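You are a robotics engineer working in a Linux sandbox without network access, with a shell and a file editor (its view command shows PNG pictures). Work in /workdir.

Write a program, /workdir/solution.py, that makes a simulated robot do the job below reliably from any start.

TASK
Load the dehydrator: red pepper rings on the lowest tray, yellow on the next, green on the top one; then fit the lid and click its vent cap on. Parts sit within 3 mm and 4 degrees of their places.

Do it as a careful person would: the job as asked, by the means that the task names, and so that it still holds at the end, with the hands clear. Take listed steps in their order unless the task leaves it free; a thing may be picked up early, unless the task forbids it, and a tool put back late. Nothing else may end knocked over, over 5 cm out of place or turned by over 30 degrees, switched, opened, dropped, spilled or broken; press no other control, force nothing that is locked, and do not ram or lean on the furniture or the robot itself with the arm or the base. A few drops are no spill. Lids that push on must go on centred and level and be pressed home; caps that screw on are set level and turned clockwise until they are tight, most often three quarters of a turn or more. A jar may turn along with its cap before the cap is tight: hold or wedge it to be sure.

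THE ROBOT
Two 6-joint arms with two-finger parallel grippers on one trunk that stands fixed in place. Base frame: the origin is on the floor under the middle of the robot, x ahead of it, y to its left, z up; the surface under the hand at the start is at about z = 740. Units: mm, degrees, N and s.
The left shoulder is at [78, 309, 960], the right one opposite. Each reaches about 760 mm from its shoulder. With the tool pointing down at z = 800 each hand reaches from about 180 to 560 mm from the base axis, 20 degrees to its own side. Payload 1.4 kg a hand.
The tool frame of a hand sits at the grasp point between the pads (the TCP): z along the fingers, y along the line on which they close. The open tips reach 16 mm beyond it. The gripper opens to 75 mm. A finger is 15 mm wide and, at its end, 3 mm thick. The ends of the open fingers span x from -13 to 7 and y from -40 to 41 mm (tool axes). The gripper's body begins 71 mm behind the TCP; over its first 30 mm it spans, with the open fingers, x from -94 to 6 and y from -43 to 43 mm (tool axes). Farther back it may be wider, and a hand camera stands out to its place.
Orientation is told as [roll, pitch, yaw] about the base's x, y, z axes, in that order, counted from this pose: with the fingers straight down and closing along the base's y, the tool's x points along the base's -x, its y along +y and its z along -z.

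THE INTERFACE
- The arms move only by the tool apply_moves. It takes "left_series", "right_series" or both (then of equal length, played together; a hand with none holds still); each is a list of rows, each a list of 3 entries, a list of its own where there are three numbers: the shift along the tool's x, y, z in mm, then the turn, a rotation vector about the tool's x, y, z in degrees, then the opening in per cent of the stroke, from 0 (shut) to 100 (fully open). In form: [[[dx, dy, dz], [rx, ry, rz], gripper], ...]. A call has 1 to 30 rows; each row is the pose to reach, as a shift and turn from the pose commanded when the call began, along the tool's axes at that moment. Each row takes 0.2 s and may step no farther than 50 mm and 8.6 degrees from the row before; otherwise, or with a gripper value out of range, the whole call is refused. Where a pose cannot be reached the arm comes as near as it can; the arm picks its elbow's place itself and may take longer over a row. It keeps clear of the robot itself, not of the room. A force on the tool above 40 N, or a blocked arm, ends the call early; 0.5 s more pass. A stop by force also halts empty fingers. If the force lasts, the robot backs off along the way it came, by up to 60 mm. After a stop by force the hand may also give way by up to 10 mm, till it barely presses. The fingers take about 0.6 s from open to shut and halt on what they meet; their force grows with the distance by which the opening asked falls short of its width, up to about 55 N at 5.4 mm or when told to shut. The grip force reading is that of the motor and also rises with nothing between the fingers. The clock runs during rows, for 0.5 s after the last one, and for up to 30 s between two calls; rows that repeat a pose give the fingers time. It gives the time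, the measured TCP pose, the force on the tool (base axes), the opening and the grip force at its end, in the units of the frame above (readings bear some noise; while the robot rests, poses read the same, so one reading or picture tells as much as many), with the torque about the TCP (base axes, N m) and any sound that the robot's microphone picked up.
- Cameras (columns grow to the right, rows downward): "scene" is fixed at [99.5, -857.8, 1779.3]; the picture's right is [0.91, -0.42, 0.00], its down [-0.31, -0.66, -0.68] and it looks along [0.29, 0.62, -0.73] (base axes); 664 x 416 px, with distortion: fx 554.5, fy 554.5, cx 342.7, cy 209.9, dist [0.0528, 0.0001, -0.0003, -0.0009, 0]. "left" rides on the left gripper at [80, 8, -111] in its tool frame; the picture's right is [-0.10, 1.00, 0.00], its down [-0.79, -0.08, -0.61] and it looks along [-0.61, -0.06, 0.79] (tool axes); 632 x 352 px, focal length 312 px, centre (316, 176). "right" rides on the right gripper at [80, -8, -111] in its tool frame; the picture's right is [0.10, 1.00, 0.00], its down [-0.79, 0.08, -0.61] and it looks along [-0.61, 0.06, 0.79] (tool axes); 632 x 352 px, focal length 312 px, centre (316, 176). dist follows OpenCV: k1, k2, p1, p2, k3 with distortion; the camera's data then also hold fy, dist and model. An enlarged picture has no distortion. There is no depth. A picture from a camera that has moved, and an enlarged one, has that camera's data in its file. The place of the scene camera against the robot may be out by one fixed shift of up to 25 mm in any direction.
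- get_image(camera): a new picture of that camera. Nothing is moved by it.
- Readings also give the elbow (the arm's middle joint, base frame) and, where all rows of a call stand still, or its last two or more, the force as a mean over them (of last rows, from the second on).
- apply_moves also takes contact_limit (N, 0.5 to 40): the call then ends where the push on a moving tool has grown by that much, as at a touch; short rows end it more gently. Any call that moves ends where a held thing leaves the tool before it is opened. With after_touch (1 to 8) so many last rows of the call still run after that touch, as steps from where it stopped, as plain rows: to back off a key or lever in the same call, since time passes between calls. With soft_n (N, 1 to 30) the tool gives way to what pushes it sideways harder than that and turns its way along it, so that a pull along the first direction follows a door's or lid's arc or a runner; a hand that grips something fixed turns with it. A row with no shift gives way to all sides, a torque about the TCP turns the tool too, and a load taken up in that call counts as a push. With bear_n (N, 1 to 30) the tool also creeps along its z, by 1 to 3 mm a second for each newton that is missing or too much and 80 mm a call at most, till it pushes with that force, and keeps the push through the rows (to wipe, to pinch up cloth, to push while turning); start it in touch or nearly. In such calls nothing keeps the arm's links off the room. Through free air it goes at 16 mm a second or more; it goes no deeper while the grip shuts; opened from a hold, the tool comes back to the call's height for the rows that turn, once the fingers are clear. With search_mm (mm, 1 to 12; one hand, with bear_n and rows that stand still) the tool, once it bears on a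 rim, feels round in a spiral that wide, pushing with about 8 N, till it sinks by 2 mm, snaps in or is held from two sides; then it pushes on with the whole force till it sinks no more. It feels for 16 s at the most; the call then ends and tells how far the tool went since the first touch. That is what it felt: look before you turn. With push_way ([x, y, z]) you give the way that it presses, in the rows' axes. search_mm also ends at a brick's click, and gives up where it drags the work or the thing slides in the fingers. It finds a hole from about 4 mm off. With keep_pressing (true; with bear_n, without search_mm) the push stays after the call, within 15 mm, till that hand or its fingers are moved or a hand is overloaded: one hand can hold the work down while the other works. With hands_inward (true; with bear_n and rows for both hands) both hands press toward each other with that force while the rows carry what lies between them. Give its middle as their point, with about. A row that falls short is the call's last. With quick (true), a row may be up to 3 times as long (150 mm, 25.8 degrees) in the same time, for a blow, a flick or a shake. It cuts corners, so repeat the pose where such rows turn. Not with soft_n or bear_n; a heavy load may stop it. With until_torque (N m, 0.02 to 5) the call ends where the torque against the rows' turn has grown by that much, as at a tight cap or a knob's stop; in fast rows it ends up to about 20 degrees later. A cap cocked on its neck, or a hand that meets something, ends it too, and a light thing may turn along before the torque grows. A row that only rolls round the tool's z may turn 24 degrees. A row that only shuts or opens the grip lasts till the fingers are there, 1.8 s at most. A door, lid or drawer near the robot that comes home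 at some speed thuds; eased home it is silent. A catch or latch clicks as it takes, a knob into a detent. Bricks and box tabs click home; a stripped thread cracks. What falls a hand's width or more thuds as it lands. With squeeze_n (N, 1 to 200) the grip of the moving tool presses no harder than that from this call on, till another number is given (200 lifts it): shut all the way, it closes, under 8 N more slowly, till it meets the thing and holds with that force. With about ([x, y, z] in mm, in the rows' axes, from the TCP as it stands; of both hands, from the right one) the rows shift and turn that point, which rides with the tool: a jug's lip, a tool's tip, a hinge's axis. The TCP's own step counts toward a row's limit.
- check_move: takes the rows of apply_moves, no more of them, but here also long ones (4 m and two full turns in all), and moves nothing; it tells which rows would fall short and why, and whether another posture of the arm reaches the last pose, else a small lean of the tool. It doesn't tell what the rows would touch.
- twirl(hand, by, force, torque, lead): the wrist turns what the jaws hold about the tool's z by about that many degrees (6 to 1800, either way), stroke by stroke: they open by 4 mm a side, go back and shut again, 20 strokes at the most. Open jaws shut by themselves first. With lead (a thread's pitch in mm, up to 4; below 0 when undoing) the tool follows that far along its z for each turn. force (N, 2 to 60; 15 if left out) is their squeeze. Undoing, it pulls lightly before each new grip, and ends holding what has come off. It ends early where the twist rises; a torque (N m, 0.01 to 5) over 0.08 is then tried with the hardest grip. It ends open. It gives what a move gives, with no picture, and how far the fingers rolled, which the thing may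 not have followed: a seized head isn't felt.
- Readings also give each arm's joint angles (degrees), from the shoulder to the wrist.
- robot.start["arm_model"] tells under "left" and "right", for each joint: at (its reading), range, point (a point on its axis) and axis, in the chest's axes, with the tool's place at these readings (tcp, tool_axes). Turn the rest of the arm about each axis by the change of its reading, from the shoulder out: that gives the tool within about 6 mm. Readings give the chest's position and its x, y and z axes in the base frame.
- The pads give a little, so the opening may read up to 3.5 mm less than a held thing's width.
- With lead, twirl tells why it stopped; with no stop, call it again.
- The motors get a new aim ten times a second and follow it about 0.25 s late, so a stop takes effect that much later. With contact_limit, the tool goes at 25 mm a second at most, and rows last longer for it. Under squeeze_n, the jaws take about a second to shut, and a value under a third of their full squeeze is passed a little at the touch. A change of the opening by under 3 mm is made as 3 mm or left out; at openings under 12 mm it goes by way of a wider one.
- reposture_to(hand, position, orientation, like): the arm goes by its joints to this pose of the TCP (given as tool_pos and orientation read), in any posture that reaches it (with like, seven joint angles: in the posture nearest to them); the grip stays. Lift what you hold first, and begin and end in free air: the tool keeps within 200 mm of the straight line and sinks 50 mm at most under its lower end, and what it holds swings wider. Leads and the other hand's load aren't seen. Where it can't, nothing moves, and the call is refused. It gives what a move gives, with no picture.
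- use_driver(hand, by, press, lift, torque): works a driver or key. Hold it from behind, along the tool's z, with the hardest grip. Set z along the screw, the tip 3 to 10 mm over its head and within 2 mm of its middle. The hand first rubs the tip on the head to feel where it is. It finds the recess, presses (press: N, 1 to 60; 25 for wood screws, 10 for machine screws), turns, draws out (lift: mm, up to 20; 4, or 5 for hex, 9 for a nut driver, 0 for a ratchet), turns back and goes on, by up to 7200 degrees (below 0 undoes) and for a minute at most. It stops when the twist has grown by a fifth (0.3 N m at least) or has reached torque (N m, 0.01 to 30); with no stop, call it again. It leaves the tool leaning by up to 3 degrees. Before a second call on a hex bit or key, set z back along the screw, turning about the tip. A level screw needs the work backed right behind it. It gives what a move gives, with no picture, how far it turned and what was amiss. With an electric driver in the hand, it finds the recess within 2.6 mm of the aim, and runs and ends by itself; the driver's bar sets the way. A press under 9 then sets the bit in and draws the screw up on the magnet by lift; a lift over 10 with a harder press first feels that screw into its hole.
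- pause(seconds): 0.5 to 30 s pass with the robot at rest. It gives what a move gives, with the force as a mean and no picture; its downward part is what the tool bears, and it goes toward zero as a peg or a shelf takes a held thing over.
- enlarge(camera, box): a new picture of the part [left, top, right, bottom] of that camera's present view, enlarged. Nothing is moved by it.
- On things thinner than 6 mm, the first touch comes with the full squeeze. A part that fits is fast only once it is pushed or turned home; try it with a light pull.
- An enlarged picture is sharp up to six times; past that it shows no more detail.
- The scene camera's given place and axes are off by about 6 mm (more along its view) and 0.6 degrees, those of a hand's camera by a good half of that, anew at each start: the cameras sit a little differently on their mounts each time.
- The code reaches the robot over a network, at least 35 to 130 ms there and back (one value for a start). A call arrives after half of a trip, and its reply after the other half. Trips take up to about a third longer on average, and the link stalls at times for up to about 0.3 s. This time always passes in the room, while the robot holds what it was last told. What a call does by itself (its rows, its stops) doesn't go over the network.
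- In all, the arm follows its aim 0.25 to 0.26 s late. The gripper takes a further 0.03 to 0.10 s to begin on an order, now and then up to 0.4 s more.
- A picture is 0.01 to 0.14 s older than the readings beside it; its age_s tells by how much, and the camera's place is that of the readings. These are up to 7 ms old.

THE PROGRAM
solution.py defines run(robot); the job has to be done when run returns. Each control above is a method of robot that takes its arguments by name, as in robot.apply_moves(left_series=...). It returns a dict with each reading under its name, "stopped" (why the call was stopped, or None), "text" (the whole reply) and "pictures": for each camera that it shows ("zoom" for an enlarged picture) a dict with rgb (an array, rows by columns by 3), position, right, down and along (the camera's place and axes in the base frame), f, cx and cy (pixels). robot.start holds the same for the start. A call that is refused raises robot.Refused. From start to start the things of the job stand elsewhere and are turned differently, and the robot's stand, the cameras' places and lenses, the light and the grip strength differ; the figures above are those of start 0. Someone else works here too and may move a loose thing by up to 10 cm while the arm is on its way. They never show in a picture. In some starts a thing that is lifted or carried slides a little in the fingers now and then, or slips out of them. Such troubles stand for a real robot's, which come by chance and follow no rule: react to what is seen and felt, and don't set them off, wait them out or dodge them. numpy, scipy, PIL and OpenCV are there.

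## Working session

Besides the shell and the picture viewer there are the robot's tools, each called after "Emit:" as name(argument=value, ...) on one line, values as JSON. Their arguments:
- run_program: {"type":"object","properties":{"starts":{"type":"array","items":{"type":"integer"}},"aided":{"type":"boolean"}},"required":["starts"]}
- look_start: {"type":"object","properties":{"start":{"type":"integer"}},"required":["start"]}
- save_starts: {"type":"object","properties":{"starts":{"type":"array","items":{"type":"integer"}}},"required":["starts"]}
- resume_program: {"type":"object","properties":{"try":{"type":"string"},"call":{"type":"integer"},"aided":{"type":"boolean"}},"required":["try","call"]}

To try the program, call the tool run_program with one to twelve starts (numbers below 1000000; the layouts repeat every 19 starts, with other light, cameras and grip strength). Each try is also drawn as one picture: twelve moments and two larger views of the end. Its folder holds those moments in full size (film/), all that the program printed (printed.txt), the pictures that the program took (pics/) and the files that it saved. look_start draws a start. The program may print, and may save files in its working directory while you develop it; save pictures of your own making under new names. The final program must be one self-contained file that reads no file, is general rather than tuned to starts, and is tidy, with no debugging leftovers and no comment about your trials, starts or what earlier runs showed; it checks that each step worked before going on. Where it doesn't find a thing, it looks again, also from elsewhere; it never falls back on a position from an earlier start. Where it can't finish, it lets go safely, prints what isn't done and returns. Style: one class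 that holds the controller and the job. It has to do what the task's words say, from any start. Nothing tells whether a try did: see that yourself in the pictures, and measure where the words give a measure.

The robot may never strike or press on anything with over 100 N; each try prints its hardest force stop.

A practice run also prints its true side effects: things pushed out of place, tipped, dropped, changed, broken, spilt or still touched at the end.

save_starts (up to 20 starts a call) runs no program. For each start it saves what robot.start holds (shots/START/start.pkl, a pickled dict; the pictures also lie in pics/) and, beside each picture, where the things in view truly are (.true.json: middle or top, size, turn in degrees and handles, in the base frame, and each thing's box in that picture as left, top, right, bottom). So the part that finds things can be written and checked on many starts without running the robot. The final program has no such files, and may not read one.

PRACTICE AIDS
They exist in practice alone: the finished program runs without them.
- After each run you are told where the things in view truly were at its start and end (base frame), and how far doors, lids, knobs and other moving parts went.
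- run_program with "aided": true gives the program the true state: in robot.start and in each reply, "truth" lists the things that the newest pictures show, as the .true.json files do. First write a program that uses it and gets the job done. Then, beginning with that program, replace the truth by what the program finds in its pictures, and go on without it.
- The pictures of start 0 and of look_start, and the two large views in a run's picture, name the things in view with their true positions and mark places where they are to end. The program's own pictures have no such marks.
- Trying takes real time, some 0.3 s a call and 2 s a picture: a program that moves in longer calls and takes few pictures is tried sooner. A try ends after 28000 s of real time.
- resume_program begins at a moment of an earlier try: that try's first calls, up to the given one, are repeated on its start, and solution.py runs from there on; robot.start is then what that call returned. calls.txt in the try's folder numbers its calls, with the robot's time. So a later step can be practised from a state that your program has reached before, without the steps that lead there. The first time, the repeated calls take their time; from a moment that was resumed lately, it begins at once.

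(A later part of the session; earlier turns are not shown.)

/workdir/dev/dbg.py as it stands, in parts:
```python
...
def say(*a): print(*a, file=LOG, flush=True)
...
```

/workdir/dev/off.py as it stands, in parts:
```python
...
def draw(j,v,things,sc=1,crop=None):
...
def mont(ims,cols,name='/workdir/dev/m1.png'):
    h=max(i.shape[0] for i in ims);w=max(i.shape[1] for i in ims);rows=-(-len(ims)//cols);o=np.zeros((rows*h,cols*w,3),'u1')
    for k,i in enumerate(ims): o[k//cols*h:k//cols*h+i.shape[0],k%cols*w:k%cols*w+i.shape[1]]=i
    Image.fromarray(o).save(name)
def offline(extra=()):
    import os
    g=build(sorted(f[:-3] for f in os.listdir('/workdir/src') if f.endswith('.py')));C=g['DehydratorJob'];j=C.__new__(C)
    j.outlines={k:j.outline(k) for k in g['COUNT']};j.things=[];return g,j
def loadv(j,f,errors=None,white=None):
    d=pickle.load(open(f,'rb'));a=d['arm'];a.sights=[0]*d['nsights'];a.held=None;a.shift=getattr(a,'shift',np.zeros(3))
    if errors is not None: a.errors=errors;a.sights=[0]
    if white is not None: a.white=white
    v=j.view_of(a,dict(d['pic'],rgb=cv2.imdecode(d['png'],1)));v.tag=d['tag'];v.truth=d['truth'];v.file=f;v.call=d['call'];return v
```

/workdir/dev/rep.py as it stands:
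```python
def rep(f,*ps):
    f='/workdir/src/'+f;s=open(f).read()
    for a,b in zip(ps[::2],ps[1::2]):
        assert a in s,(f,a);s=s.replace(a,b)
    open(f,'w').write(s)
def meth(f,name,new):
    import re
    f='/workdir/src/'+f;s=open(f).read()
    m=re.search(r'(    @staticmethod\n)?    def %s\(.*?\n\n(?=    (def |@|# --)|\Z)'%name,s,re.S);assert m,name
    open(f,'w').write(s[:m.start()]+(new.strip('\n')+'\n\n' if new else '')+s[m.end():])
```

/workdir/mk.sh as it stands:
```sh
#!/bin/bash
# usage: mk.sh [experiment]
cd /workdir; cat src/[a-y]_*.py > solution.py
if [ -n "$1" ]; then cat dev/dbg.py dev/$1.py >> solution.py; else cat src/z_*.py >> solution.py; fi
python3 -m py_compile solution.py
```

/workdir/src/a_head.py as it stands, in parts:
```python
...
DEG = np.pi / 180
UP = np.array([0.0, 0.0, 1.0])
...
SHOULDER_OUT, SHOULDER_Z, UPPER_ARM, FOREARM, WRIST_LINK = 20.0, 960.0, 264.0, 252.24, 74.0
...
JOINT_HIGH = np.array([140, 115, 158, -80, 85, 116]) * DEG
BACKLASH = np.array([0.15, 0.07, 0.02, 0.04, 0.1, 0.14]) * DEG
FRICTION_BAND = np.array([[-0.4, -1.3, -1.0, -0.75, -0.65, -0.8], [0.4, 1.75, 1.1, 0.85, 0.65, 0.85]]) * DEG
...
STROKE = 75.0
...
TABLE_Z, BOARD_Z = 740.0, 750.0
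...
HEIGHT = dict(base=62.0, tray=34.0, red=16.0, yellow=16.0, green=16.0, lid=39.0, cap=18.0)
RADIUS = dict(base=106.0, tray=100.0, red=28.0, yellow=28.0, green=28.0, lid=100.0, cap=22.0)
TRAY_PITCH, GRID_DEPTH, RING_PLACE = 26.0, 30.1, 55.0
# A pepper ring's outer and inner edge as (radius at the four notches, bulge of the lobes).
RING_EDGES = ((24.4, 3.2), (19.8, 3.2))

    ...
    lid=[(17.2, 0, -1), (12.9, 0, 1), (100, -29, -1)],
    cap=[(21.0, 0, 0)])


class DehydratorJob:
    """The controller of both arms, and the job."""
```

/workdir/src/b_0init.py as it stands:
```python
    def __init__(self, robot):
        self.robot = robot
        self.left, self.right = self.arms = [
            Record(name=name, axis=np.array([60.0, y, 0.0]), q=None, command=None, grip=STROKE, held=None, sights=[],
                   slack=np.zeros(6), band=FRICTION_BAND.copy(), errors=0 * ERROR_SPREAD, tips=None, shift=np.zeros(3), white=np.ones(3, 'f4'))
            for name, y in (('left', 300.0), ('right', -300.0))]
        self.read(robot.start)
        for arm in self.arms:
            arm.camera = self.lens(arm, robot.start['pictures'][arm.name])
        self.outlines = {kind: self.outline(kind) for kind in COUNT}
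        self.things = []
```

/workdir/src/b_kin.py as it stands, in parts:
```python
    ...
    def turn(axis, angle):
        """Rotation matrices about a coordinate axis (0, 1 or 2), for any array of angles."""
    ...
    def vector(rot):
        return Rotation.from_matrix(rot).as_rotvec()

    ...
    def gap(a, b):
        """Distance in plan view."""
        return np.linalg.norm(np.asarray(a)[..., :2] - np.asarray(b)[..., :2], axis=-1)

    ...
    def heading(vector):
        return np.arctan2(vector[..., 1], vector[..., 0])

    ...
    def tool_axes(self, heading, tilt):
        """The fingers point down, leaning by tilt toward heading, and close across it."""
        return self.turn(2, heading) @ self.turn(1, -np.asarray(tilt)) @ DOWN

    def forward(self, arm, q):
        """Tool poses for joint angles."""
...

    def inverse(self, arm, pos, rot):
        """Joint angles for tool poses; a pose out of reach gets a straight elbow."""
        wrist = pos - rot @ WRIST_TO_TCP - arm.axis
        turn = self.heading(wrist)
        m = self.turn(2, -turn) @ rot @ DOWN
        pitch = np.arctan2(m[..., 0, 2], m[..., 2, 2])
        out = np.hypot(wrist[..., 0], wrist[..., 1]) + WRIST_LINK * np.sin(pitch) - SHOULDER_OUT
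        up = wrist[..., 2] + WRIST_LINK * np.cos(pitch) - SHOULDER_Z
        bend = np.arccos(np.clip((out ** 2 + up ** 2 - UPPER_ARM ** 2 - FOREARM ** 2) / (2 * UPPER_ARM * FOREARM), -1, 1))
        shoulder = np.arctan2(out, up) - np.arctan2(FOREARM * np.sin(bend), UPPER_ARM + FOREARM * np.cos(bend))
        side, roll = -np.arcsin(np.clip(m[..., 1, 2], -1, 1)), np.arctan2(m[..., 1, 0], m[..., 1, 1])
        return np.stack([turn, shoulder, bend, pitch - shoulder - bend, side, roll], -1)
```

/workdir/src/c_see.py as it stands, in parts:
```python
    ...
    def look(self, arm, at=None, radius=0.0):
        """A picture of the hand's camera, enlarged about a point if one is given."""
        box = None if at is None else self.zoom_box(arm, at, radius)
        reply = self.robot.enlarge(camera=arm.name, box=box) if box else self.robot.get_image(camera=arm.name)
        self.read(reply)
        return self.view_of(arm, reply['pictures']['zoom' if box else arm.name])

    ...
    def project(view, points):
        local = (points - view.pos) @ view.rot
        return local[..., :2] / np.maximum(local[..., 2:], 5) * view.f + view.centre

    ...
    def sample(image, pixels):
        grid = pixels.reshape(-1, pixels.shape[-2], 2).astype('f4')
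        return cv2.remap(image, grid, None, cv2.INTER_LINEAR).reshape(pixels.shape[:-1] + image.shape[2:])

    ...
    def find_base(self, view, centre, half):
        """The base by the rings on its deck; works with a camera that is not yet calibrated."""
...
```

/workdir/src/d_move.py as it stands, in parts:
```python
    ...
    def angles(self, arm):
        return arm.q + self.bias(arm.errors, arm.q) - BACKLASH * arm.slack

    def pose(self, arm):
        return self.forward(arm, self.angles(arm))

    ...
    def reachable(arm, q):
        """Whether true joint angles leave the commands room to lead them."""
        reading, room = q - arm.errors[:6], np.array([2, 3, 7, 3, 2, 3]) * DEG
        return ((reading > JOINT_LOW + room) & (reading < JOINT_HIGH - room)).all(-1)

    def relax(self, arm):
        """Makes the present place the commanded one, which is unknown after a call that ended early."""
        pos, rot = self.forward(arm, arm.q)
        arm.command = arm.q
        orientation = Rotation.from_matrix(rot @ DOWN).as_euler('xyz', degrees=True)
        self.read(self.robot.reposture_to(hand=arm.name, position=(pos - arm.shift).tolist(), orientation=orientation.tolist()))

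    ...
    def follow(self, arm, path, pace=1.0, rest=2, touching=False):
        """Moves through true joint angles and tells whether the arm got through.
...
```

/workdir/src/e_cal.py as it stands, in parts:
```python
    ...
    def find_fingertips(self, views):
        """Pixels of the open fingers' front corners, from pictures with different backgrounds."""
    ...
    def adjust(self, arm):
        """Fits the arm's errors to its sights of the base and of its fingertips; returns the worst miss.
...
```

```bash
cd /workdir/dev && python3 - <<'E'
from rep import *
rep('a_head.py',"RING_EDGES = ((24.4, 3.2), (19.8, 3.2))","RING_EDGES = ((24.4, 3.4), (19.85, 2.9))",
"""    cap=[(21.0, 0, 0)])
""","""    cap=[(21.0, 0, 0)])

# The room that things take, as hollow cylinders (inner radius, outer radius, top).
SOLIDS = dict(tray=[(92, 100, 0), (0, 17.2, -7.7), (0, 100, -GRID_DEPTH)], lid=[(0, 17.3, 0), (0, 100, -29)])

# Views for calibration as (distance, turn, tilt, side tilt), and patches of the table to search.
CALIBRATION_VIEWS = dict(
    left=[(350, 0, 0, 0), (330, 50, 10, 0), (340, 25, 25, 0), (260, 0, -10, 0), (340, -25, 25, 0), (330, -50, 10, 0),
          (260, 0, 5, 20), (260, 0, 5, -20), (300, 0, 30, 0)],
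    right=[(400, 0, 10, 0), (420, 25, 15, 0), (480, 0, 30, 0), (420, -25, 15, 0), (350, 0, 20, 0), (450, 0, 20, 15),
           (450, 0, 20, -15), (400, 0, 40, 0)])
PATCHES = np.array([(x, y, BOARD_Z) for y in (620, 300, 0, -280) for x in (300, 480, 660)])
""")
rep('b_kin.py','''    def inverse(self, arm, pos, rot):
        """Joint angles for tool poses; a pose out of reach gets a straight elbow."""''','''    def inverse(self, arm, pos, rot, least_bend=0.0):
        """Joint angles for tool poses; a pose out of reach gets the least bend of the elbow."""''',
"(2 * UPPER_ARM * FOREARM), -1, 1))","(2 * UPPER_ARM * FOREARM),\n                                 -1, np.cos(least_bend)))")
rep('b_0init.py',"        self.things = []\n","        self.things, self.base = [], None\n")
E
cat > ../src/e_0plan.py <<'E'
    # ---------------------------------------------------------------- keeping clear

    @staticmethod
    def hand_balls(opening):
        """Balls (x, y, z, radius) in the tool's frame that cover the hand, with room for its errors."""
        balls = [(88, 0, -124, 26), (60, 0, -115, 22), (30, 0, -105, 22), (-44, 0, -130, 40), (-60, 0, -175, 48)]
        balls += itertools.product(np.linspace(-98, 0, 6), np.linspace(-40, 40, 5), [-78], [17])
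        for z in (16, 11, 5, -2, -10, -20, -32, -44, -56):
            back, thick = (np.interp(-z, (-16, 10, 35, 68), sizes) for sizes in ((-6, -22, -48, -94), (3, 6, 15, 25)))
            widths = np.outer((-1, 1), (opening / 2, opening / 2 + thick)).ravel()
            balls += itertools.product(np.linspace(back, 6, 2 + int((6 - back) / 12)), widths, [z], [(16 - z) / 14])
        return np.array(balls, float)

    @staticmethod
    def held_balls(held):
        angle = np.linspace(0, 2 * np.pi, 36, endpoint=False)
        edge = np.c_[np.cos(angle), np.sin(angle), 0 * angle] * RADIUS[held.kind] - HEIGHT[held.kind] * UP
        return np.c_[held.pos + edge @ held.rot.T, 0 * angle]

    def clearance(self, pos, rot, balls, skip=()):
        """For each tool pose, the least distance of the balls from the things, the table and the instruction card."""
        points = pos[:, None] + balls[:, :3] @ np.swapaxes(rot, 1, 2)
        least = points[..., 2] - TABLE_Z
        low, high = points.min((0, 1)) - 80, points.max((0, 1)) + 80
        for thing in self.things:
            if any(thing is other for other in skip) or self.gap(np.clip(thing.pos, low, high), thing.pos) > RADIUS[thing.kind]:
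                continue
            local = (points - thing.pos) @ thing.rot
            radius = np.hypot(local[..., 0], local[..., 1])
            for inner, outer, top in SOLIDS.get(thing.kind, [(0, RADIUS[thing.kind], 0)]):
                aside, above = np.maximum(inner - radius, radius - outer), local[..., 2] - top
                least = np.minimum(least, np.where((aside > 0) & (above > 0), np.hypot(aside, above), np.maximum(aside, above)))
        if self.base:
            least = np.minimum(least, self.card_distance(points))
        return (least - balls[:, 3]).min(1)

    def card_distance(self, points):
        """The card leans back behind the base and behind whatever lies there."""
        middle = self.base.pos[1]
        foot = max(thing.pos[0] + RADIUS[thing.kind] for thing in self.things if abs(thing.pos[1] - middle) < 150) + 10
        return np.maximum(0.92 * (foot - points[..., 0]) + 0.39 * (points[..., 2] - TABLE_Z), abs(points[..., 1] - middle) - 190)

    def raised(self, arm, q, height):
        """The pose lifted to at least that height, and drawn in if the reach requires it."""
        pos, rot = self.forward(arm, q)
        return self.inverse(arm, np.r_[pos[:2], max(pos[2], height)], rot, LEAST_BEND)

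    def travel(self, arm, goal):
        """Goes to true joint angles over everything on the way, no higher than it must."""
        start, balls = self.angles(arm), self.hand_balls(max(arm.grip, arm.opening))
        if arm.held:
            balls = np.vstack([balls, self.held_balls(arm.held)])
        pos, rot = self.forward(arm, np.array([start, goal]))
        wanted, best = min(22, self.clearance(pos, rot, balls).min() - 4), None
        for height in np.arange(pos[:, 2].min(), 1060, 15):
            lifted = [self.raised(arm, q, height) for q in (start, goal)]
            room = self.clearance(*self.forward(arm, np.linspace(*lifted, 40)), balls)
            score = min(room.min() - wanted, 0) + min(room[8:-8].min() - 22, 0) / 4
            if best is None or score > best[0] + 1:
                best = score, lifted
            if score == 0:
                break
        path = [q for q, end in zip(best[1], (start, goal)) if abs(q - end).max() > 0.3 * DEG]
        return self.follow(arm, path + [goal], pace=0.7 if arm.held else 1.0)

    def viewpoint(self, arm, target, distance, turn=0, tilt=0, side=0):
        """Safe joint angles for a picture of the target, as near as may be to the view asked for (in degrees)."""
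        more, farther = np.array(list(itertools.product(np.arange(-20, 52, 4), (0, -40, 40, -80, 80, 140, 200)))).T
        rot = self.tool_axes(self.heading(target - arm.axis) + turn * DEG, (tilt + more) * DEG) @ self.turn(0, side * DEG)
        sight = arm.camera.axes @ (0, -0.233, 0.972)
        pos = target - np.einsum('nij,nj->ni', rot, arm.camera.mount + np.outer(distance + farther, sight))
        q = self.inverse(arm, pos, rot)
        good = self.reachable(arm, q) & (pos[:, 2] > 860) & (pos[:, 0] > 230)
        good &= self.clearance(pos, rot, self.hand_balls(STROKE)) > 35
        return q[np.argmin(np.where(good, abs(more) + abs(farther) / 8, np.inf))] if good.any() else None

    def park(self, arm):
        side = np.sign(arm.axis[1])
        self.travel(arm, self.inverse(arm, arm.axis + (260, 150 * side, 960), self.tool_axes(0.5 * side, 0.0)))

    def use(self, arm):
        """Gets the other arm out of the way if it isn't."""
        other = self.right if arm is self.left else self.left
        if abs(self.pose(other)[0][1]) < 400:
            self.park(other)

    def look_at(self, arm, target, distance, *angles):
        q = self.viewpoint(arm, target, distance, *angles)
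        if q is None:
            return None
        self.use(arm)
        self.travel(arm, q)
        return self.look(arm)

E
cat > ../src/e_cal2.py <<'E'
    def search_base(self):
        for patch in sorted(PATCHES[:9], key=lambda patch: self.gap(patch, self.left.axis + (420, 0, 0))):
            view = self.look_at(self.left, patch + 50 * UP, 380)
            base = view and self.find_base(view, patch + 50 * UP, 220)
            if base:
                return base
        raise Trouble('the base was not found')

    def calibrate(self, arm):
        """Looks at the base from many sides to learn where the hand and its camera truly are."""
        views, target = [], self.base.pos
        for aim in CALIBRATION_VIEWS[arm.name]:
            view = self.look_at(arm, target, *aim)
            base = view and self.find_base(view, target, 150)
            if base:
                view.target, view.normal = (base.pos - view.pos) @ view.rot, base.rot[:, 2] @ view.rot
                views.append(view)
        if len(views) < 5:
            return False
        rim = self.outlines['base'][:120, :3] * 0.985
        colour = np.vstack([self.sample(view.rgb, self.project(view, view.pos + view.rot @ view.target + rim)) for view in views])
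        colour = colour[(colour.max(1) < 245) & (colour.min(1) > 60)].mean(0)
        arm.white = (arm.white * colour.mean() / colour).astype('f4')
        arm.sights, arm.tips = views, self.find_fingertips(views)
        worst = self.adjust(arm)
        if arm is self.left:
            self.base.pos, self.base.rot = np.mean([view.pos + view.rot @ view.target for view in views], 0), np.eye(3)
        return worst < 6

E
python3 - <<'E'
from rep import *
rep('a_head.py',"BACKLASH =","LEAST_BEND = 17 * DEG\nBACKLASH =",'''class DehydratorJob:''','''class Trouble(Exception):
    """A step that cannot be done."""


class DehydratorJob:''')
E
cat > x3.py <<'E'
VERBOSE=False
class X(Dbg):
    def main(s):
        t0=time.process_time()
        for a in s.arms: s.relax(a)
        s.tag='search';s.base=s.search_base();s.things.append(s.base)
        for a in s.arms:
            s.tag='cal';say(a.name,s.calibrate(a),len(a.sights),a.errors[:6]/DEG,a.errors[6:9],a.errors[9:]/DEG,a.shift,a.white,s.base.pos,time.process_time()-t0)
        for p in PATCHES[::-1]:
            s.tag='survey %d %d'%(p[0],p[1]);say(p,s.look_at(s.left if p[1]>100 else s.right,p,360) is not None)
        if s.robot.start['truth'][0]['centre'][0]==513:
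            a=s.left;p0,R0=s.forward(a,a.command);out=[]
            for y in(400,300,200,100,0):
              for dh in(-90,-45,0,45,90):
                for tilt in(0,15,30):
                    R=s.tool_axes(s.heading(np.array([250,y,0])-a.axis)+dh*DEG,tilt*DEG);w=s.vector(R0.T@R)/DEG
                    rows=[[(R0.T@(np.array([x,y,762])-p0)).tolist(),w.tolist(),100] for x in range(330,170,-10)]
                    try: say(y,dh,tilt,s.robot.check_move(left_series=rows)['text'][:260].replace('\n',' '))
                    except s.robot.Refused as e: say(y,dh,tilt,e)
        say(s.robot.n,s.robot.last['time_s'])
def run(robot): X(robot).main()
E
cd .. && ./mk.sh x3
```

```text
(no output)
```

Emit:
run_program(starts=[0,8,9], aided=true)

```text
start 0: the program crashed; ended at 101 s after 140 calls; force stops 0; side effects: none; picture: runs/012_start0/film.png
truly, at the start (base frame, mm): dehydrator base middle [513.0, 168.0, 771.0], turned -90.0 degrees; drying tray middle [374.0, 406.0, 757.0], turned -4.0 degrees; red pepper ring middle [420.0, -213.0, 758.0], turned 95.0 degrees; red pepper ring middle [327.0, -104.0, 758.0], turned 25.0 degrees; red pepper ring middle [515.0, -211.0, 758.0], turned -164.0 degrees; red pepper ring middle [331.0, 30.0, 758.0], turned -35.0 degrees; drying tray middle [408.0, 646.0, 757.0], turned 7.0 degrees; yellow pepper ring middle [684.0, 164.0, 748.0], turned 42.0 degrees; yellow pepper ring middle [459.0, -300.0, 758.0], turned -155.0 degrees; yellow pepper ring middle [376.0, -375.0, 748.0], turned -81.0 degrees; yellow pepper ring middle [546.0, -372.0, 748.0], turned -77.0 degrees; drying tray middle [619.0, 422.0, 757.0], turned 5.0 degrees; green pepper ring middle [683.0, 56.0, 748.0], turned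 -60.0 degrees; green pepper ring middle [333.0, -275.0, 758.0], turned 35.0 degrees; green pepper ring middle [413.0, -58.0, 758.0], turned 1.0 degrees; green pepper ring middle [500.0, -133.0, 758.0], turned 165.0 degrees
truly, at the end (base frame, mm): dehydrator base middle [513.0, 168.0, 771.0], turned -90.0 degrees; drying tray middle [374.0, 406.0, 757.0], turned -4.0 degrees; red pepper ring middle [420.0, -213.0, 758.0], turned 95.0 degrees; red pepper ring middle [327.0, -104.0, 758.0], turned 25.0 degrees; red pepper ring middle [515.0, -211.0, 758.0], turned -164.0 degrees; drying tray middle [408.0, 646.0, 757.0], turned 7.0 degrees; yellow pepper ring middle [684.0, 164.0, 748.0], turned 42.0 degrees; yellow pepper ring middle [459.0, -300.0, 758.0], turned -155.0 degrees; yellow pepper ring middle [376.0, -375.0, 748.0], turned -81.0 degrees; yellow pepper ring middle [546.0, -372.0, 748.0], turned -77.0 degrees; drying tray middle [619.0, 422.0, 757.0], turned 5.0 degrees; green pepper ring middle [683.0, 56.0, 748.0], turned -60.0 degrees; green pepper ring middle [333.0, -275.0, 758.0], turned 35.0 degrees; dehydrator lid middle [744.0, -228.0, 759.0], turned -40.0 degrees; vent cap middle [315.0, 195.0, 749.0], turned -120.0 degrees; door lever middle [89.0, 822.0, 1021.0], turned to -0.0 degrees (shut 0.0, open 40.0)
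truly, parts that move: door lever turns from 0 (shut) to 40 (open) degrees: -0 at the start, -0 to -0 on the way, -0 at the end
Traceback (most recent call last):
  File "solution.py", line 726, in run
    def run(robot): X(robot).main()
                    ~~~~~~~~~~~~~^^
  File "solution.py", line 725, in main
    say(s.robot.n,s.robot.last['time_s'])
                  ~~~~~~~~~~~~^^^^^^^^^^
KeyError: 'time_s'

start 8: the program crashed; ended at 96 s after 65 calls; force stops 0; side effects: none; picture: runs/012_start8/film.png
truly, at the start (base frame, mm): dehydrator base middle [511.0, 286.0, 771.0], turned -91.0 degrees; drying tray middle [393.0, 513.0, 757.0], turned 0.0 degrees; red pepper ring middle [407.0, -89.0, 758.0], turned 11.0 degrees; red pepper ring middle [517.0, -164.0, 758.0], turned -5.0 degrees; red pepper ring middle [531.0, -85.0, 758.0], turned 165.0 degrees; red pepper ring middle [315.0, 80.0, 758.0], turned 55.0 degrees; drying tray middle [419.0, 739.0, 757.0], turned 7.0 degrees; yellow pepper ring middle [419.0, 83.0, 758.0], turned 129.0 degrees; yellow pepper ring middle [451.0, -288.0, 748.0], turned 27.0 degrees; yellow pepper ring middle [320.0, -90.0, 758.0], turned 37.0 degrees; yellow pepper ring middle [422.0, -170.0, 758.0], turned 148.0 degrees; drying tray middle [666.0, 665.0, 757.0], turned -171.0 degrees; green pepper ring middle [516.0, 77.0, 758.0], turned -62.0 degrees; green pepper ring middle [323.0, -177.0, 758.0], turned 35.0 degrees; green pepper ring middle [696.0, 152.0, 748.0], turned 85.0 degrees; green pepper ring middle [435.0, -8.0, 758.0], turned -100.0 degrees
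truly, at the end (base frame, mm): dehydrator base middle [511.0, 286.0, 771.0], turned -91.0 degrees; drying tray middle [393.0, 513.0, 757.0], turned 0.0 degrees; red pepper ring middle [407.0, -89.0, 758.0], turned 11.0 degrees; red pepper ring middle [517.0, -164.0, 758.0], turned -5.0 degrees; red pepper ring middle [315.0, 80.0, 758.0], turned 55.0 degrees; drying tray middle [419.0, 739.0, 757.0], turned 7.0 degrees; yellow pepper ring middle [419.0, 83.0, 758.0], turned 129.0 degrees; yellow pepper ring middle [451.0, -288.0, 748.0], turned 27.0 degrees; yellow pepper ring middle [320.0, -90.0, 758.0], turned 37.0 degrees; yellow pepper ring middle [422.0, -170.0, 758.0], turned 148.0 degrees; drying tray middle [666.0, 665.0, 757.0], turned -171.0 degrees; green pepper ring middle [516.0, 77.0, 758.0], turned -62.0 degrees; green pepper ring middle [323.0, -177.0, 758.0], turned 35.0 degrees; green pepper ring middle [435.0, -8.0, 758.0], turned -100.0 degrees; dehydrator lid middle [707.0, -87.0, 759.0], turned -12.0 degrees; door lever middle [89.0, 922.0, 1021.0], turned to -0.0 degrees (shut 0.0, open 40.0)
truly, parts that move: door lever turns from 0 (shut) to 40 (open) degrees: -0 at the start, -0 to -0 on the way, -0 at the end
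Traceback (most recent call last):
  File "solution.py", line 726, in run
    def run(robot): X(robot).main()
                    ~~~~~~~~~~~~~^^
  File "solution.py", line 725, in main
    say(s.robot.n,s.robot.last['time_s'])
                  ~~~~~~~~~~~~^^^^^^^^^^
KeyError: 'time_s'

start 9: the program crashed; ended at 93 s after 65 calls; force stops 0; side effects: none; picture: runs/012_start9/film.png
truly, at the start (base frame, mm): dehydrator base middle [460.0, 206.0, 771.0], turned 1.0 degrees; drying tray middle [271.0, 435.0, 757.0], turned 1.0 degrees; red pepper ring middle [330.0, -145.0, 758.0], turned 9.0 degrees; red pepper ring middle [244.0, -58.0, 758.0], turned 23.0 degrees; red pepper ring middle [409.0, -335.0, 748.0], turned -48.0 degrees; red pepper ring middle [410.0, 21.0, 758.0], turned -177.0 degrees; drying tray middle [376.0, 724.0, 757.0], turned -93.0 degrees; yellow pepper ring middle [332.0, 26.0, 758.0], turned 81.0 degrees; yellow pepper ring middle [289.0, -233.0, 758.0], turned -85.0 degrees; yellow pepper ring middle [242.0, -142.0, 758.0], turned 35.0 degrees; yellow pepper ring middle [429.0, -155.0, 758.0], turned 124.0 degrees; drying tray middle [503.0, 445.0, 757.0], turned 1.0 degrees; green pepper ring middle [566.0, 43.0, 748.0], turned 161.0 degrees; green pepper ring middle [308.0, -331.0, 748.0], turned 135.0 degrees; green pepper ring middle [424.0, -65.0, 758.0], turned 89.0 degrees; green pepper ring middle [333.0, -57.0, 758.0], turned 64.0 degrees
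truly, at the end (base frame, mm): dehydrator base middle [460.0, 206.0, 771.0], turned 1.0 degrees; drying tray middle [271.0, 435.0, 757.0], turned 1.0 degrees; red pepper ring middle [330.0, -145.0, 758.0], turned 9.0 degrees; red pepper ring middle [244.0, -58.0, 758.0], turned 23.0 degrees; red pepper ring middle [409.0, -335.0, 748.0], turned -48.0 degrees; red pepper ring middle [410.0, 21.0, 758.0], turned -177.0 degrees; drying tray middle [376.0, 724.0, 757.0], turned -93.0 degrees; yellow pepper ring middle [332.0, 26.0, 758.0], turned 81.0 degrees; yellow pepper ring middle [289.0, -233.0, 758.0], turned -85.0 degrees; yellow pepper ring middle [242.0, -142.0, 758.0], turned 35.0 degrees; yellow pepper ring middle [429.0, -155.0, 758.0], turned 124.0 degrees; drying tray middle [503.0, 445.0, 757.0], turned 1.0 degrees; green pepper ring middle [566.0, 43.0, 748.0], turned 161.0 degrees; green pepper ring middle [308.0, -331.0, 748.0], turned 135.0 degrees; green pepper ring middle [424.0, -65.0, 758.0], turned 89.0 degrees; green pepper ring middle [333.0, -57.0, 758.0], turned 64.0 degrees
Traceback (most recent call last):
  File "solution.py", line 726, in run
    def run(robot): X(robot).main()
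                    ~~~~~~~~~~~~~^^
  File "solution.py", line 725, in main
    say(s.robot.n,s.robot.last['time_s'])
                  ~~~~~~~~~~~~^^^^^^^^^^
KeyError: 'time_s'
```

```bash
cd /workdir; cat runs/012_start8/log.txt runs/012_start9/log.txt; cut -c1-250 runs/012_start0/log.txt | head -50
```

```text
left True 9 [-0.   -0.08 -0.43  1.26  0.18  1.45] [ 1.31 -3.16  2.76] [-0.07 -0.13  0.11  0.41 -1.07 -0.36] [0. 0. 0.] [0.9  0.98 1.15] [508.21 286.43 801.97] 1.06234415
right True 8 [-0.9   0.58 -0.76  1.67  1.43 -3.94] [-2.18  0.08  1.42] [-0.15 -0.32  0.04  0.72 -1.23 -1.48] [-2.24 -3.39 -0.  ] [0.89 0.97 1.18] [508.21 286.43 801.97] 1.944268238
[ 660. -280.  750.] True
[ 480. -280.  750.] True
[ 300. -280.  750.] True
[660.   0. 750.] True
[480.   0. 750.] True
[300.   0. 750.] True
[660. 300. 750.] True
[480. 300. 750.] True
[300. 300. 750.] True
[660. 620. 750.] True
[480. 620. 750.] True
[300. 620. 750.] True
left True 9 [ 0.   -0.03 -0.9  -2.38 -1.89 -4.49] [ 1.85 -1.33  3.51] [ 0.11 -0.11  0.14  0.32 -0.57  0.1 ] [0. 0. 0.] [0.89 1.   1.15] [474.21 200.74 801.96] 1.083123485
right True 8 [-2.43  1.06 -1.28  1.39  2.59  0.61] [5.34 1.97 2.59] [ 0.51 -0.1   0.25  0.6  -1.37 -0.97] [ 2.67  1.89 -0.  ] [0.9  0.99 1.14] [474.21 200.74 801.96] 1.9407346799999998
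[ 660. -280.  750.] True
[ 480. -280.  750.] True
[ 300. -280.  750.] True
[660.   0. 750.] True
[480.   0. 750.] True
[300.   0. 750.] True
[660. 300. 750.] True
[480. 300. 750.] True
[300. 300. 750.] True
[660. 620. 750.] True
[480. 620. 750.] True
[300. 620. 750.] True
left True 9 [ 0.    0.87 -0.68  4.36  2.   -3.3 ] [1.29 1.12 0.29] [ 0.21 -0.19  0.05 -0.09 -0.23  0.01] [0. 0. 0.] [0.91 0.99 1.12] [501.13 174.77 801.97] 1.0796256249999998
right True 8 [ 1.39  0.11 -0.77 -0.11 -0.47  0.63] [-2.97  1.39  0.97] [ 0.37  0.19  0.05  0.61 -1.19 -1.4 ] [-4.61 -4.24 -0.  ] [0.92 1.   1.1 ] [501.13 174.77 801.97] 1.9596654990000002
[ 660. -280.  750.] True
[ 480. -280.  750.] True
[ 300. -280.  750.] True
[660.   0. 750.] True
[480.   0. 750.] True
[300.   0. 750.] True
[660. 300. 750.] True
[480. 300. 750.] True
[300. 300. 750.] True
[660. 620. 750.] True
[480. 620. 750.] True
[300. 620. 750.] True
400 -90 0 left hand would fall short: row 12, 13, 14, 15, 16 (row 12: the arm would meet the robot's body; short by 4.0 mm and 0.0 degrees; no clear posture reaches the last pose from here)
400 -90 15 left hand would fall short: row 12, 13, 14, 15, 16 (row 12: the arm would meet the robot's body; short by 11.0 mm and 0.0 degrees; no clear posture reaches the last pose from here)
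400 -90 30 left hand would fall short: row 11, 12, 13, 14, 15, 16 (row 11: the arm would meet the robot's body; short by 7.0 mm and 0.0 degrees; no clear posture reaches the last pose from here)
400 -45 0 left hand would fall short: row 16 (row 16: the arm would meet the robot's body; short by 10.0 mm and 0.0 degrees; no clear posture reaches the last pose from here; it does with the tool turned by [-7.0, 13.0, 0.0] degrees about the base ax
400 -45 15 left hand would fall short: row 7, 8, 9, 10, 11, 12, 13, 14, 15, 16 (row 7: the arm would meet the robot's body; short by 6.0 mm and 0.0 degrees; no clear posture reaches the last pose from here; it does with the tool turned by [9.0, 29.0,
400 -45 30 left hand would fall short: row 6, 7, 8, 9, 10, 11, 12, 13, 14, 15, 16 (row 6: the arm would meet the robot's body; short by 6.0 mm and 0.0 degrees; no clear posture reaches the last pose from here)
400 0 0 left hand would fall short: row 16 (row 16: the arm would meet the robot's body; short by 9.0 mm and 0.0 degrees; no clear posture reaches the last pose from here; it does with the tool turned by [-14.0, 4.0, 0.0] degrees about the base axes)
400 0 15 left hand would fall short: row 6, 7, 8, 9, 10, 11, 12, 13, 14, 15, 16 (row 6: the arm would meet the robot's body; short by 8.0 mm and 0.0 degrees; no clear posture reaches the last pose from here; it does with the tool turned by [-28.0, 9.
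400 0 30 left hand would fall short: row 4, 5, 6, 7, 8, 9, 10, 11, 12, 13, 14, 15, 16 (row 4: the arm would meet the robot's body; short by 5.0 mm and 0.0 degrees; no clear posture reaches the last pose from here)
400 45 0 left hand would fall short: row 12, 13, 14, 15, 16 (row 12: the arm would meet the robot's body; short by 5.0 mm and 0.0 degrees; no clear posture reaches the last pose from here)
400 45 15 left hand would fall short: row 12, 13, 14, 15, 16 (row 12: the arm would meet the robot's body; short by 10.0 mm and 0.0 degrees; no clear posture reaches the last pose from here)
400 45 30 left hand would fall short: row 11, 12, 13, 14, 15, 16 (row 11: the arm would meet the robot's body; short by 5.0 mm and 0.0 degrees; no clear posture reaches the last pose from here)
400 90 0 left hand would fall short: row 10, 11, 12, 13, 14, 15, 16 (row 10: the arm would meet the robot's body; short by 11.0 mm and 0.0 degrees; no clear posture reaches the last pose from here)
400 90 15 left hand would fall short: row 10, 11, 12, 13, 14, 15, 16 (row 10: the arm would meet the robot's body; short by 11.0 mm and 0.0 degrees; no clear posture reaches the last pose from here)
400 90 30 left hand would fall short: row 10, 11, 12, 13, 14, 15, 16 (row 10: the arm would meet the robot's body; short by 4.0 mm and 0.0 degrees; no clear posture reaches the last pose from here)
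300 -90 0 left hand would fall short: row 12, 13, 14, 15, 16 (row 12: the arm would meet the robot's body; short by 9.0 mm and 0.0 degrees; no clear posture reaches the last pose from here)
300 -90 15 left hand would fall short: row 12, 13, 14, 15, 16 (row 12: the arm would meet the robot's body; short by 9.0 mm and 0.0 degrees; no clear posture reaches the last pose from here)
300 -90 30 left hand would fall short: row 12, 13, 14, 15, 16 (row 12: the arm would meet the robot's body; short by 9.0 mm and 0.0 degrees; no clear posture reaches the last pose from here)
300 -45 0 left hand would fall short: row 13, 14, 15, 16 (row 13: the arm would meet the robot's body; short by 4.0 mm and 0.0 degrees; no clear posture reaches the last pose from here)
300 -45 15 left hand would fall short: row 9, 10, 11, 12, 13, 14, 15, 16 (row 9: the arm would meet the robot's body; short by 6.0 mm and 0.0 degrees; no clear posture reaches the last pose from here)
300 -45 30 left hand would fall short: row 8, 9, 10, 11, 12, 13, 14, 15, 16 (row 8: the arm would meet the robot's body; short by 10.0 mm and 0.0 degrees; no clear posture reaches the last pose from here)
300 0 0 left hand would fall short: row 14, 15, 16 (row 14: the arm would meet the robot's body; short by 6.0 mm and 0.0 degrees; no clear posture reaches the last pose from here; it does with the tool turned by [-11.0, 11.0, 0.0] degrees about the b
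300 0 15 left hand would fall short: row 5, 6, 7, 8, 9, 10, 11, 12, 13, 14, 15, 16 (row 5: the arm would meet the robot's body; short by 5.0 mm and 0.0 degrees; no clear posture reaches the last pose from here; it does with the tool turned by [0.0, 3
300 0 30 left hand would fall short: row 3, 4, 5, 6, 7, 8, 9, 10, 11, 12, 13, 14, 15, 16 (row 3: the arm would meet the robot's body; short by 4.0 mm and 0.0 degrees; no clear posture reaches the last pose from here)
300 45 0 left hand would fall short: row 14, 15, 16 (row 14: the arm would meet the robot's body; short by 13.0 mm and 0.0 degrees; no clear posture reaches the last pose from here)
300 45 15 left hand would fall short: row 8, 9, 10, 11, 12, 13, 14, 15, 16 (row 8: the arm would meet the robot's body; short by 8.0 mm and 0.0 degrees; no clear posture reaches the last pose from here)
300 45 30 left hand would fall short: row 6, 7, 8, 9, 10, 11, 12, 13, 14, 15, 16 (row 6: the arm would meet the robot's body; short by 4.0 mm and 0.0 degrees; no clear posture reaches the last pose from here)
300 90 0 left hand would fall short: row 12, 13, 14, 15, 16 (row 12: the arm would meet the robot's body; short by 8.0 mm and 0.0 degrees; no clear posture reaches the last pose from here)
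300 90 15 left hand would fall short: row 12, 13, 14, 15, 16 (row 12: the arm would meet the robot's body; short by 8.0 mm and 0.0 degrees; no clear posture reaches the last pose from here)
300 90 30 left hand would fall short: row 12, 13, 14, 15, 16 (row 12: the arm would meet the robot's body; short by 8.0 mm and 0.0 degrees; no clear posture reaches the last pose from here)
200 -90 0 left hand would fall short: row 8, 9, 10, 11, 12, 13, 14, 15, 16 (row 8: the arm would meet the robot's body; short by 4.0 mm and 0.0 degrees; no clear posture reaches the last pose from here)
200 -90 15 left hand would fall short: row 9, 10, 11, 12, 13, 14, 15, 16 (row 9: the arm would meet the robot's body; short by 5.0 mm and 0.0 degrees; no clear posture reaches the last pose from here)
200 -90 30 left hand would fall short: row 10, 11, 12, 13, 14, 15, 16 (row 10: the arm would meet the robot's body; short by 5.0 mm and 0.0 degrees; no clear posture reaches the last pose from here)
200 -45 0 left hand would fall short: row 12, 13, 14, 15, 16 (row 12: the arm would meet the robot's body; short by 7.0 mm and 0.0 degrees; no clear posture reaches the last pose from here)
200 -45 15 left hand would fall short: row 12, 13, 14, 15, 16 (row 12: the arm would meet the robot's body; short by 11.0 mm and 0.0 degrees; no clear posture reaches the last pose from here)
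200 -45 30 left hand would fall short: row 11, 12, 13, 14, 15, 16 (row 11: the arm would meet the robot's body; short by 5.0 mm and 0.0 degrees; no clear posture reaches the last pose from here)
```

```bash
cd /workdir/dev && cat > q2.py <<'E'
from off import *
import re
g,j=offline();globals().update(g)
a=Record(axis=np.array([60.,300,0]));B=j.hand_balls(75);D=[]
for l in open('../runs/012_start0/log.txt'):
    m=re.match(r'(\d+) (-?\d+) (\d+) (.*)',l)
    if not m: continue
    y,dh,t=map(int,m.groups()[:3]);k=re.search(r'row (\d+): (.*?); short by ([\d.]+)',m[4])
    if not k: print(l[:90]);continue
    x=330-10*(int(k[1])-1)+float(k[3])-3
    R=j.tool_axes(j.heading(np.array([250,y,0])-a.axis)+dh*DEG,t*DEG);p=np.array([x,y,762.]);P=p+B[:,:3]@R.T;i=np.argmin(P[:,0]-B[:,3])
    D.append((p,R));print(y,dh,t,'x',x,'cam',P[0],'minx %.0f at z %.0f'%(P[i,0]-B[i,3],P[i,2]),k[2][-12:],j.inverse(a,p,R)[2:4]/DEG)
E
python3 q2.py
```

```text
400 -90 0 x 221.0 cam [180.01 477.87 886.  ] minx 154 at z 886 robot's body [ 140.07 -149.76]
400 -90 15 x 228.0 cam [173.46 503.62 859.  ] minx 147 at z 859 robot's body [ 138.54 -146.66]
400 -90 30 x 234.0 cam [169.63 522.3  825.39] minx 144 at z 825 robot's body [ 133.94 -139.95]
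400 -45 0 x 187.0 cam [102.95 426.08 886.  ] minx 77 at z 886 robot's body [ 140.39 -149.85]
400 -45 15 x 273.0 cam [161.17 434.71 859.  ] minx 135 at z 859 robot's body [ 133.05 -157.62]
400 -45 30 x 283.0 cam [151.   440.97 825.39] minx 125 at z 825 robot's body [ 141.44 -172.41]
400 0 0 x 186.0 cam [108.13 359.01 886.  ] minx 82 at z 886 robot's body [ 137.11 -148.95]
400 0 15 x 285.0 cam [181.38 345.46 859.  ] minx 155 at z 859 robot's body [ 131.69 -161.3 ]
400 0 30 x 302.0 cam [179.7  335.63 825.39] minx 154 at z 825 robot's body [ 143.18 -183.98]
400 45 0 x 222.0 cam [195.92 315.95 886.  ] minx 159 at z 818 robot's body [ 132.13 -147.37]
400 45 15 x 227.0 cam [192.29 288.17 859.  ] minx 160 at z 815 robot's body [ 142.47 -160.08]
400 45 30 x 232.0 cam [191.03 268.   825.39] minx 161 at z 807 robot's body [ 150.96 -172.7 ]
400 90 0 x 248.0 cam [288.99 322.13 886.  ] minx 150 at z 840 robot's body [ 133.98 -147.98]
400 90 15 x 248.0 cam [302.54 296.38 859.  ] minx 161 at z 863 robot's body [ 134.77 -146.57]
400 90 30 x 241.0 cam [305.37 277.7  825.39] minx 166 at z 849 robot's body [ 133.69 -141.71]
300 -90 0 x 226.0 cam [226. 388. 886.] minx 162 at z 818 robot's body [ 144.56 -150.78]
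300 -90 15 x 226.0 cam [226.  417.1 859. ] minx 162 at z 830 robot's body [ 145.44 -148.66]
300 -90 30 x 226.0 cam [226.   438.21 825.39] minx 162 at z 843 robot's body [ 142.06 -142.05]
300 -45 0 x 211.0 cam [148.77 362.23 886.  ] minx 123 at z 886 robot's body [ 141.61 -150.15]
300 -45 15 x 253.0 cam [170.2 382.8 859. ] minx 144 at z 859 robot's body [ 142.67 -159.51]
300 -45 30 x 267.0 cam [169.27 397.73 825.39] minx 143 at z 825 robot's body [ 148.58 -171.25]
300 0 0 x 203.0 cam [115. 300. 886.] minx 89 at z 886 robot's body [ 141.1  -150.02]
300 0 15 x 292.0 cam [174.9 300.  859. ] minx 149 at z 859 robot's body [ 135.06 -162.37]
300 0 30 x 311.0 cam [172.79 300.   825.39] minx 147 at z 825 robot's body [ 145.76 -184.95]
300 45 0 x 210.0 cam [147.77 237.77 886.  ] minx 122 at z 886 robot's body [ 141.83 -150.2 ]
300 45 15 x 265.0 cam [182.2 217.2 859. ] minx 156 at z 859 robot's body [ 139.94 -158.96]
300 45 30 x 281.0 cam [183.27 202.27 825.39] minx 157 at z 825 robot's body [ 145.58 -171.07]
300 90 0 x 225.0 cam [225. 212. 886.] minx 161 at z 818 robot's body [ 144.78 -150.82]
300 90 15 x 225.0 cam [225.  182.9 859. ] minx 161 at z 830 robot's body [ 145.66 -148.68]
300 90 30 x 225.0 cam [225.   161.79 825.39] minx 161 at z 843 robot's body [ 142.27 -142.05]
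200 -90 0 x 261.0 cam [301.99 277.87 886.  ] minx 163 at z 840 robot's body [ 131.56 -147.17]
200 -90 15 x 252.0 cam [306.54 303.62 859.  ] minx 165 at z 863 robot's body [ 133.9  -146.19]
200 -90 30 x 242.0 cam [306.37 322.3  825.39] minx 167 at z 849 robot's body [ 133.45 -141.59]
200 -45 0 x 224.0 cam [197.92 284.05 886.  ] minx 161 at z 818 robot's body [ 131.76 -147.24]
200 -45 15 x 228.0 cam [193.29 311.83 859.  ] minx 161 at z 815 robot's body [ 142.27 -160.02]
200 -45 30 x 232.0 cam [191.03 332.   825.39] minx 161 at z 807 robot's body [ 150.96 -172.7 ]
200 0 0 x 197.0 cam [119.13 240.99 886.  ] minx 93 at z 886 robot's body [ 135.01 -148.31]
200 0 15 x 276.0 cam [172.38 254.54 859.  ] minx 146 at z 859 robot's body [ 133.64 -161.92]
200 0 30 x 293.0 cam [170.7  264.37 825.39] minx 145 at z 825 robot's body [ 145.11 -184.62]
200 45 0 x 187.0 cam [102.95 173.92 886.  ] minx 77 at z 886 robot's body [ 140.39 -149.85]
200 45 15 x 289.0 cam [177.17 165.29 859.  ] minx 151 at z 859 robot's body [ 129.67 -156.83]
200 45 30 x 308.0 cam [176.   159.03 825.39] minx 150 at z 825 robot's body [ 136.8  -172.36]
200 90 0 x 218.0 cam [177.01 122.13 886.  ] minx 151 at z 886 robot's body [ 140.72 -149.93]
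200 90 15 x 239.0 cam [184.46  96.38 859.  ] minx 158 at z 859 robot's body [ 136.48 -146.57]
200 90 30 x 249.0 cam [184.63  77.7  825.39] minx 159 at z 825 robot's body [ 131.68 -140.58]
100 -90 0 x 601.0 cam [664.8  160.61 886.  ] minx 485 at z 840 he shoulder) [  0.   -85.51]
100 -90 15 x 605.0 cam [689.89 180.65 859.  ] minx 506 at z 863 he shoulder) [  0.   -78.45]
100 -90 30 x 608.0 cam [708.2  195.19 825.39] minx 530 at z 879 he shoulder) [  0.   -70.09]
100 -45 0 x 227.0 cam [229.26 187.97 886.  ] minx 161 at z 818 robot's body [ 114.81 -140.7 ]
100 -45 15 x 227.0 cam [230.   217.06 859.  ] minx 161 at z 836 robot's body [ 127.06 -155.85]
100 -45 30 x 227.0 cam [230.54 238.16 825.39] minx 162 at z 849 robot's body [ 137.81 -171.58]
100 0 0 x 212.0 cam [151.39 163.8  886.  ] minx 125 at z 886 robot's body [ 114.83 -140.71]
100 0 15 x 251.0 cam [170.35 184.89 859.  ] minx 144 at z 859 robot's body [ 124.35 -158.77]
100 0 30 x 264.0 cam [168.81 200.2  825.39] minx 143 at z 825 robot's body [ 137.72 -182.29]
100 45 0 every row is in reach

100 45 15 x 292.0 cam [174.94 103.   859.  ] minx 149 at z 859 robot's body [ 115.71 -151.9 ]
100 45 30 x 312.0 cam [173.84 103.54 825.39] minx 148 at z 825 robot's body [ 124.47 -169.19]
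100 90 0 x 208.0 cam [144.2   39.39 886.  ] minx 118 at z 886 robot's body [ 126.85 -145.49]
100 90 15 x 268.0 cam [183.11  19.35 859.  ] minx 157 at z 859 robot's body [ 116.47 -140.84]
100 90 30 x 282.0 cam [181.8    4.81 825.39] minx 156 at z 825 robot's body [ 113.05 -137.61]
0 -90 0 x 661.0 cam [735.34  47.08 886.  ] minx 540 at z 840 he shoulder) [  0.   -86.16]
0 -90 15 x 666.0 cam [764.92  62.65 859.  ] minx 565 at z 863 he shoulder) [  0. -78.]
0 -90 30 x 669.0 cam [785.76  73.95 825.39] minx 592 at z 879 he shoulder) [  0.   -68.76]
0 -45 0 x 243.0 cam [262.28  85.86 886.  ] minx 163 at z 818 robot's body [  89.5  -129.42]
0 -45 15 x 239.0 cam [264.65 114.25 859.  ] minx 163 at z 836 robot's body [ 103.91 -146.18]
0 -45 30 x 235.0 cam [265.27 134.85 825.39] minx 164 at z 849 robot's body [ 116.48 -163.44]
0 0 0 x 219.0 cam [171.92  74.34 886.  ] minx 146 at z 886 robot's body [  89.77 -129.54]
0 0 15 x 231.0 cam [168.35  98.92 859.  ] minx 142 at z 859 robot's body [ 106.5  -151.52]
0 0 30 x 241.0 cam [167.05 116.76 825.39] minx 141 at z 825 robot's body [ 122.02 -175.99]
0 45 0 x 182.0 cam [ 96.14  19.28 886.  ] minx 70 at z 886 robot's body [  99.55 -134.03]
0 45 15 x 289.0 cam [174.75  25.65 859.  ] minx 149 at z 859 robot's body [  96.08 -143.34]
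0 45 30 x 307.0 cam [172.15  30.27 825.39] minx 146 at z 825 robot's body [ 107.   -161.62]
0 90 0 x 199.0 cam [124.66 -47.08 886.  ] minx 99 at z 886 robot's body [ 106.03 -136.92]
0 90 15 x 280.0 cam [181.08 -62.65 859.  ] minx 155 at z 859 robot's body [  93.47 -131.35]
0 90 30 x 296.0 cam [179.24 -73.95 825.39] minx 153 at z 825 robot's body [  90.7  -129.48]
```

```bash
cd /workdir/dev && cat > q3.py <<'E'
from off import *
g,j=offline();globals().update(g);ims=[]
for s,ks in((0,(19,20,21,22,23,24)),(8,(22,23,25,26,28,30))):
    for k in ks:
        v=loadv(j,f'../runs/012_start{s}/v%03d.pkl'%k);im=draw(j,v,[]);cv2.putText(im,v.tag,(5,15),0,.5,(255,255,0));ims.append(im)
        if k in(20,23,25):
            c=v.rgb+8;ims.append(np.dstack([np.clip(140*np.log(c.max(2)/c.min(2)),0,255).astype('u1')]*3))
mont(ims,4)
E
python3 q3.py && echo ok
```

```text
ok
```

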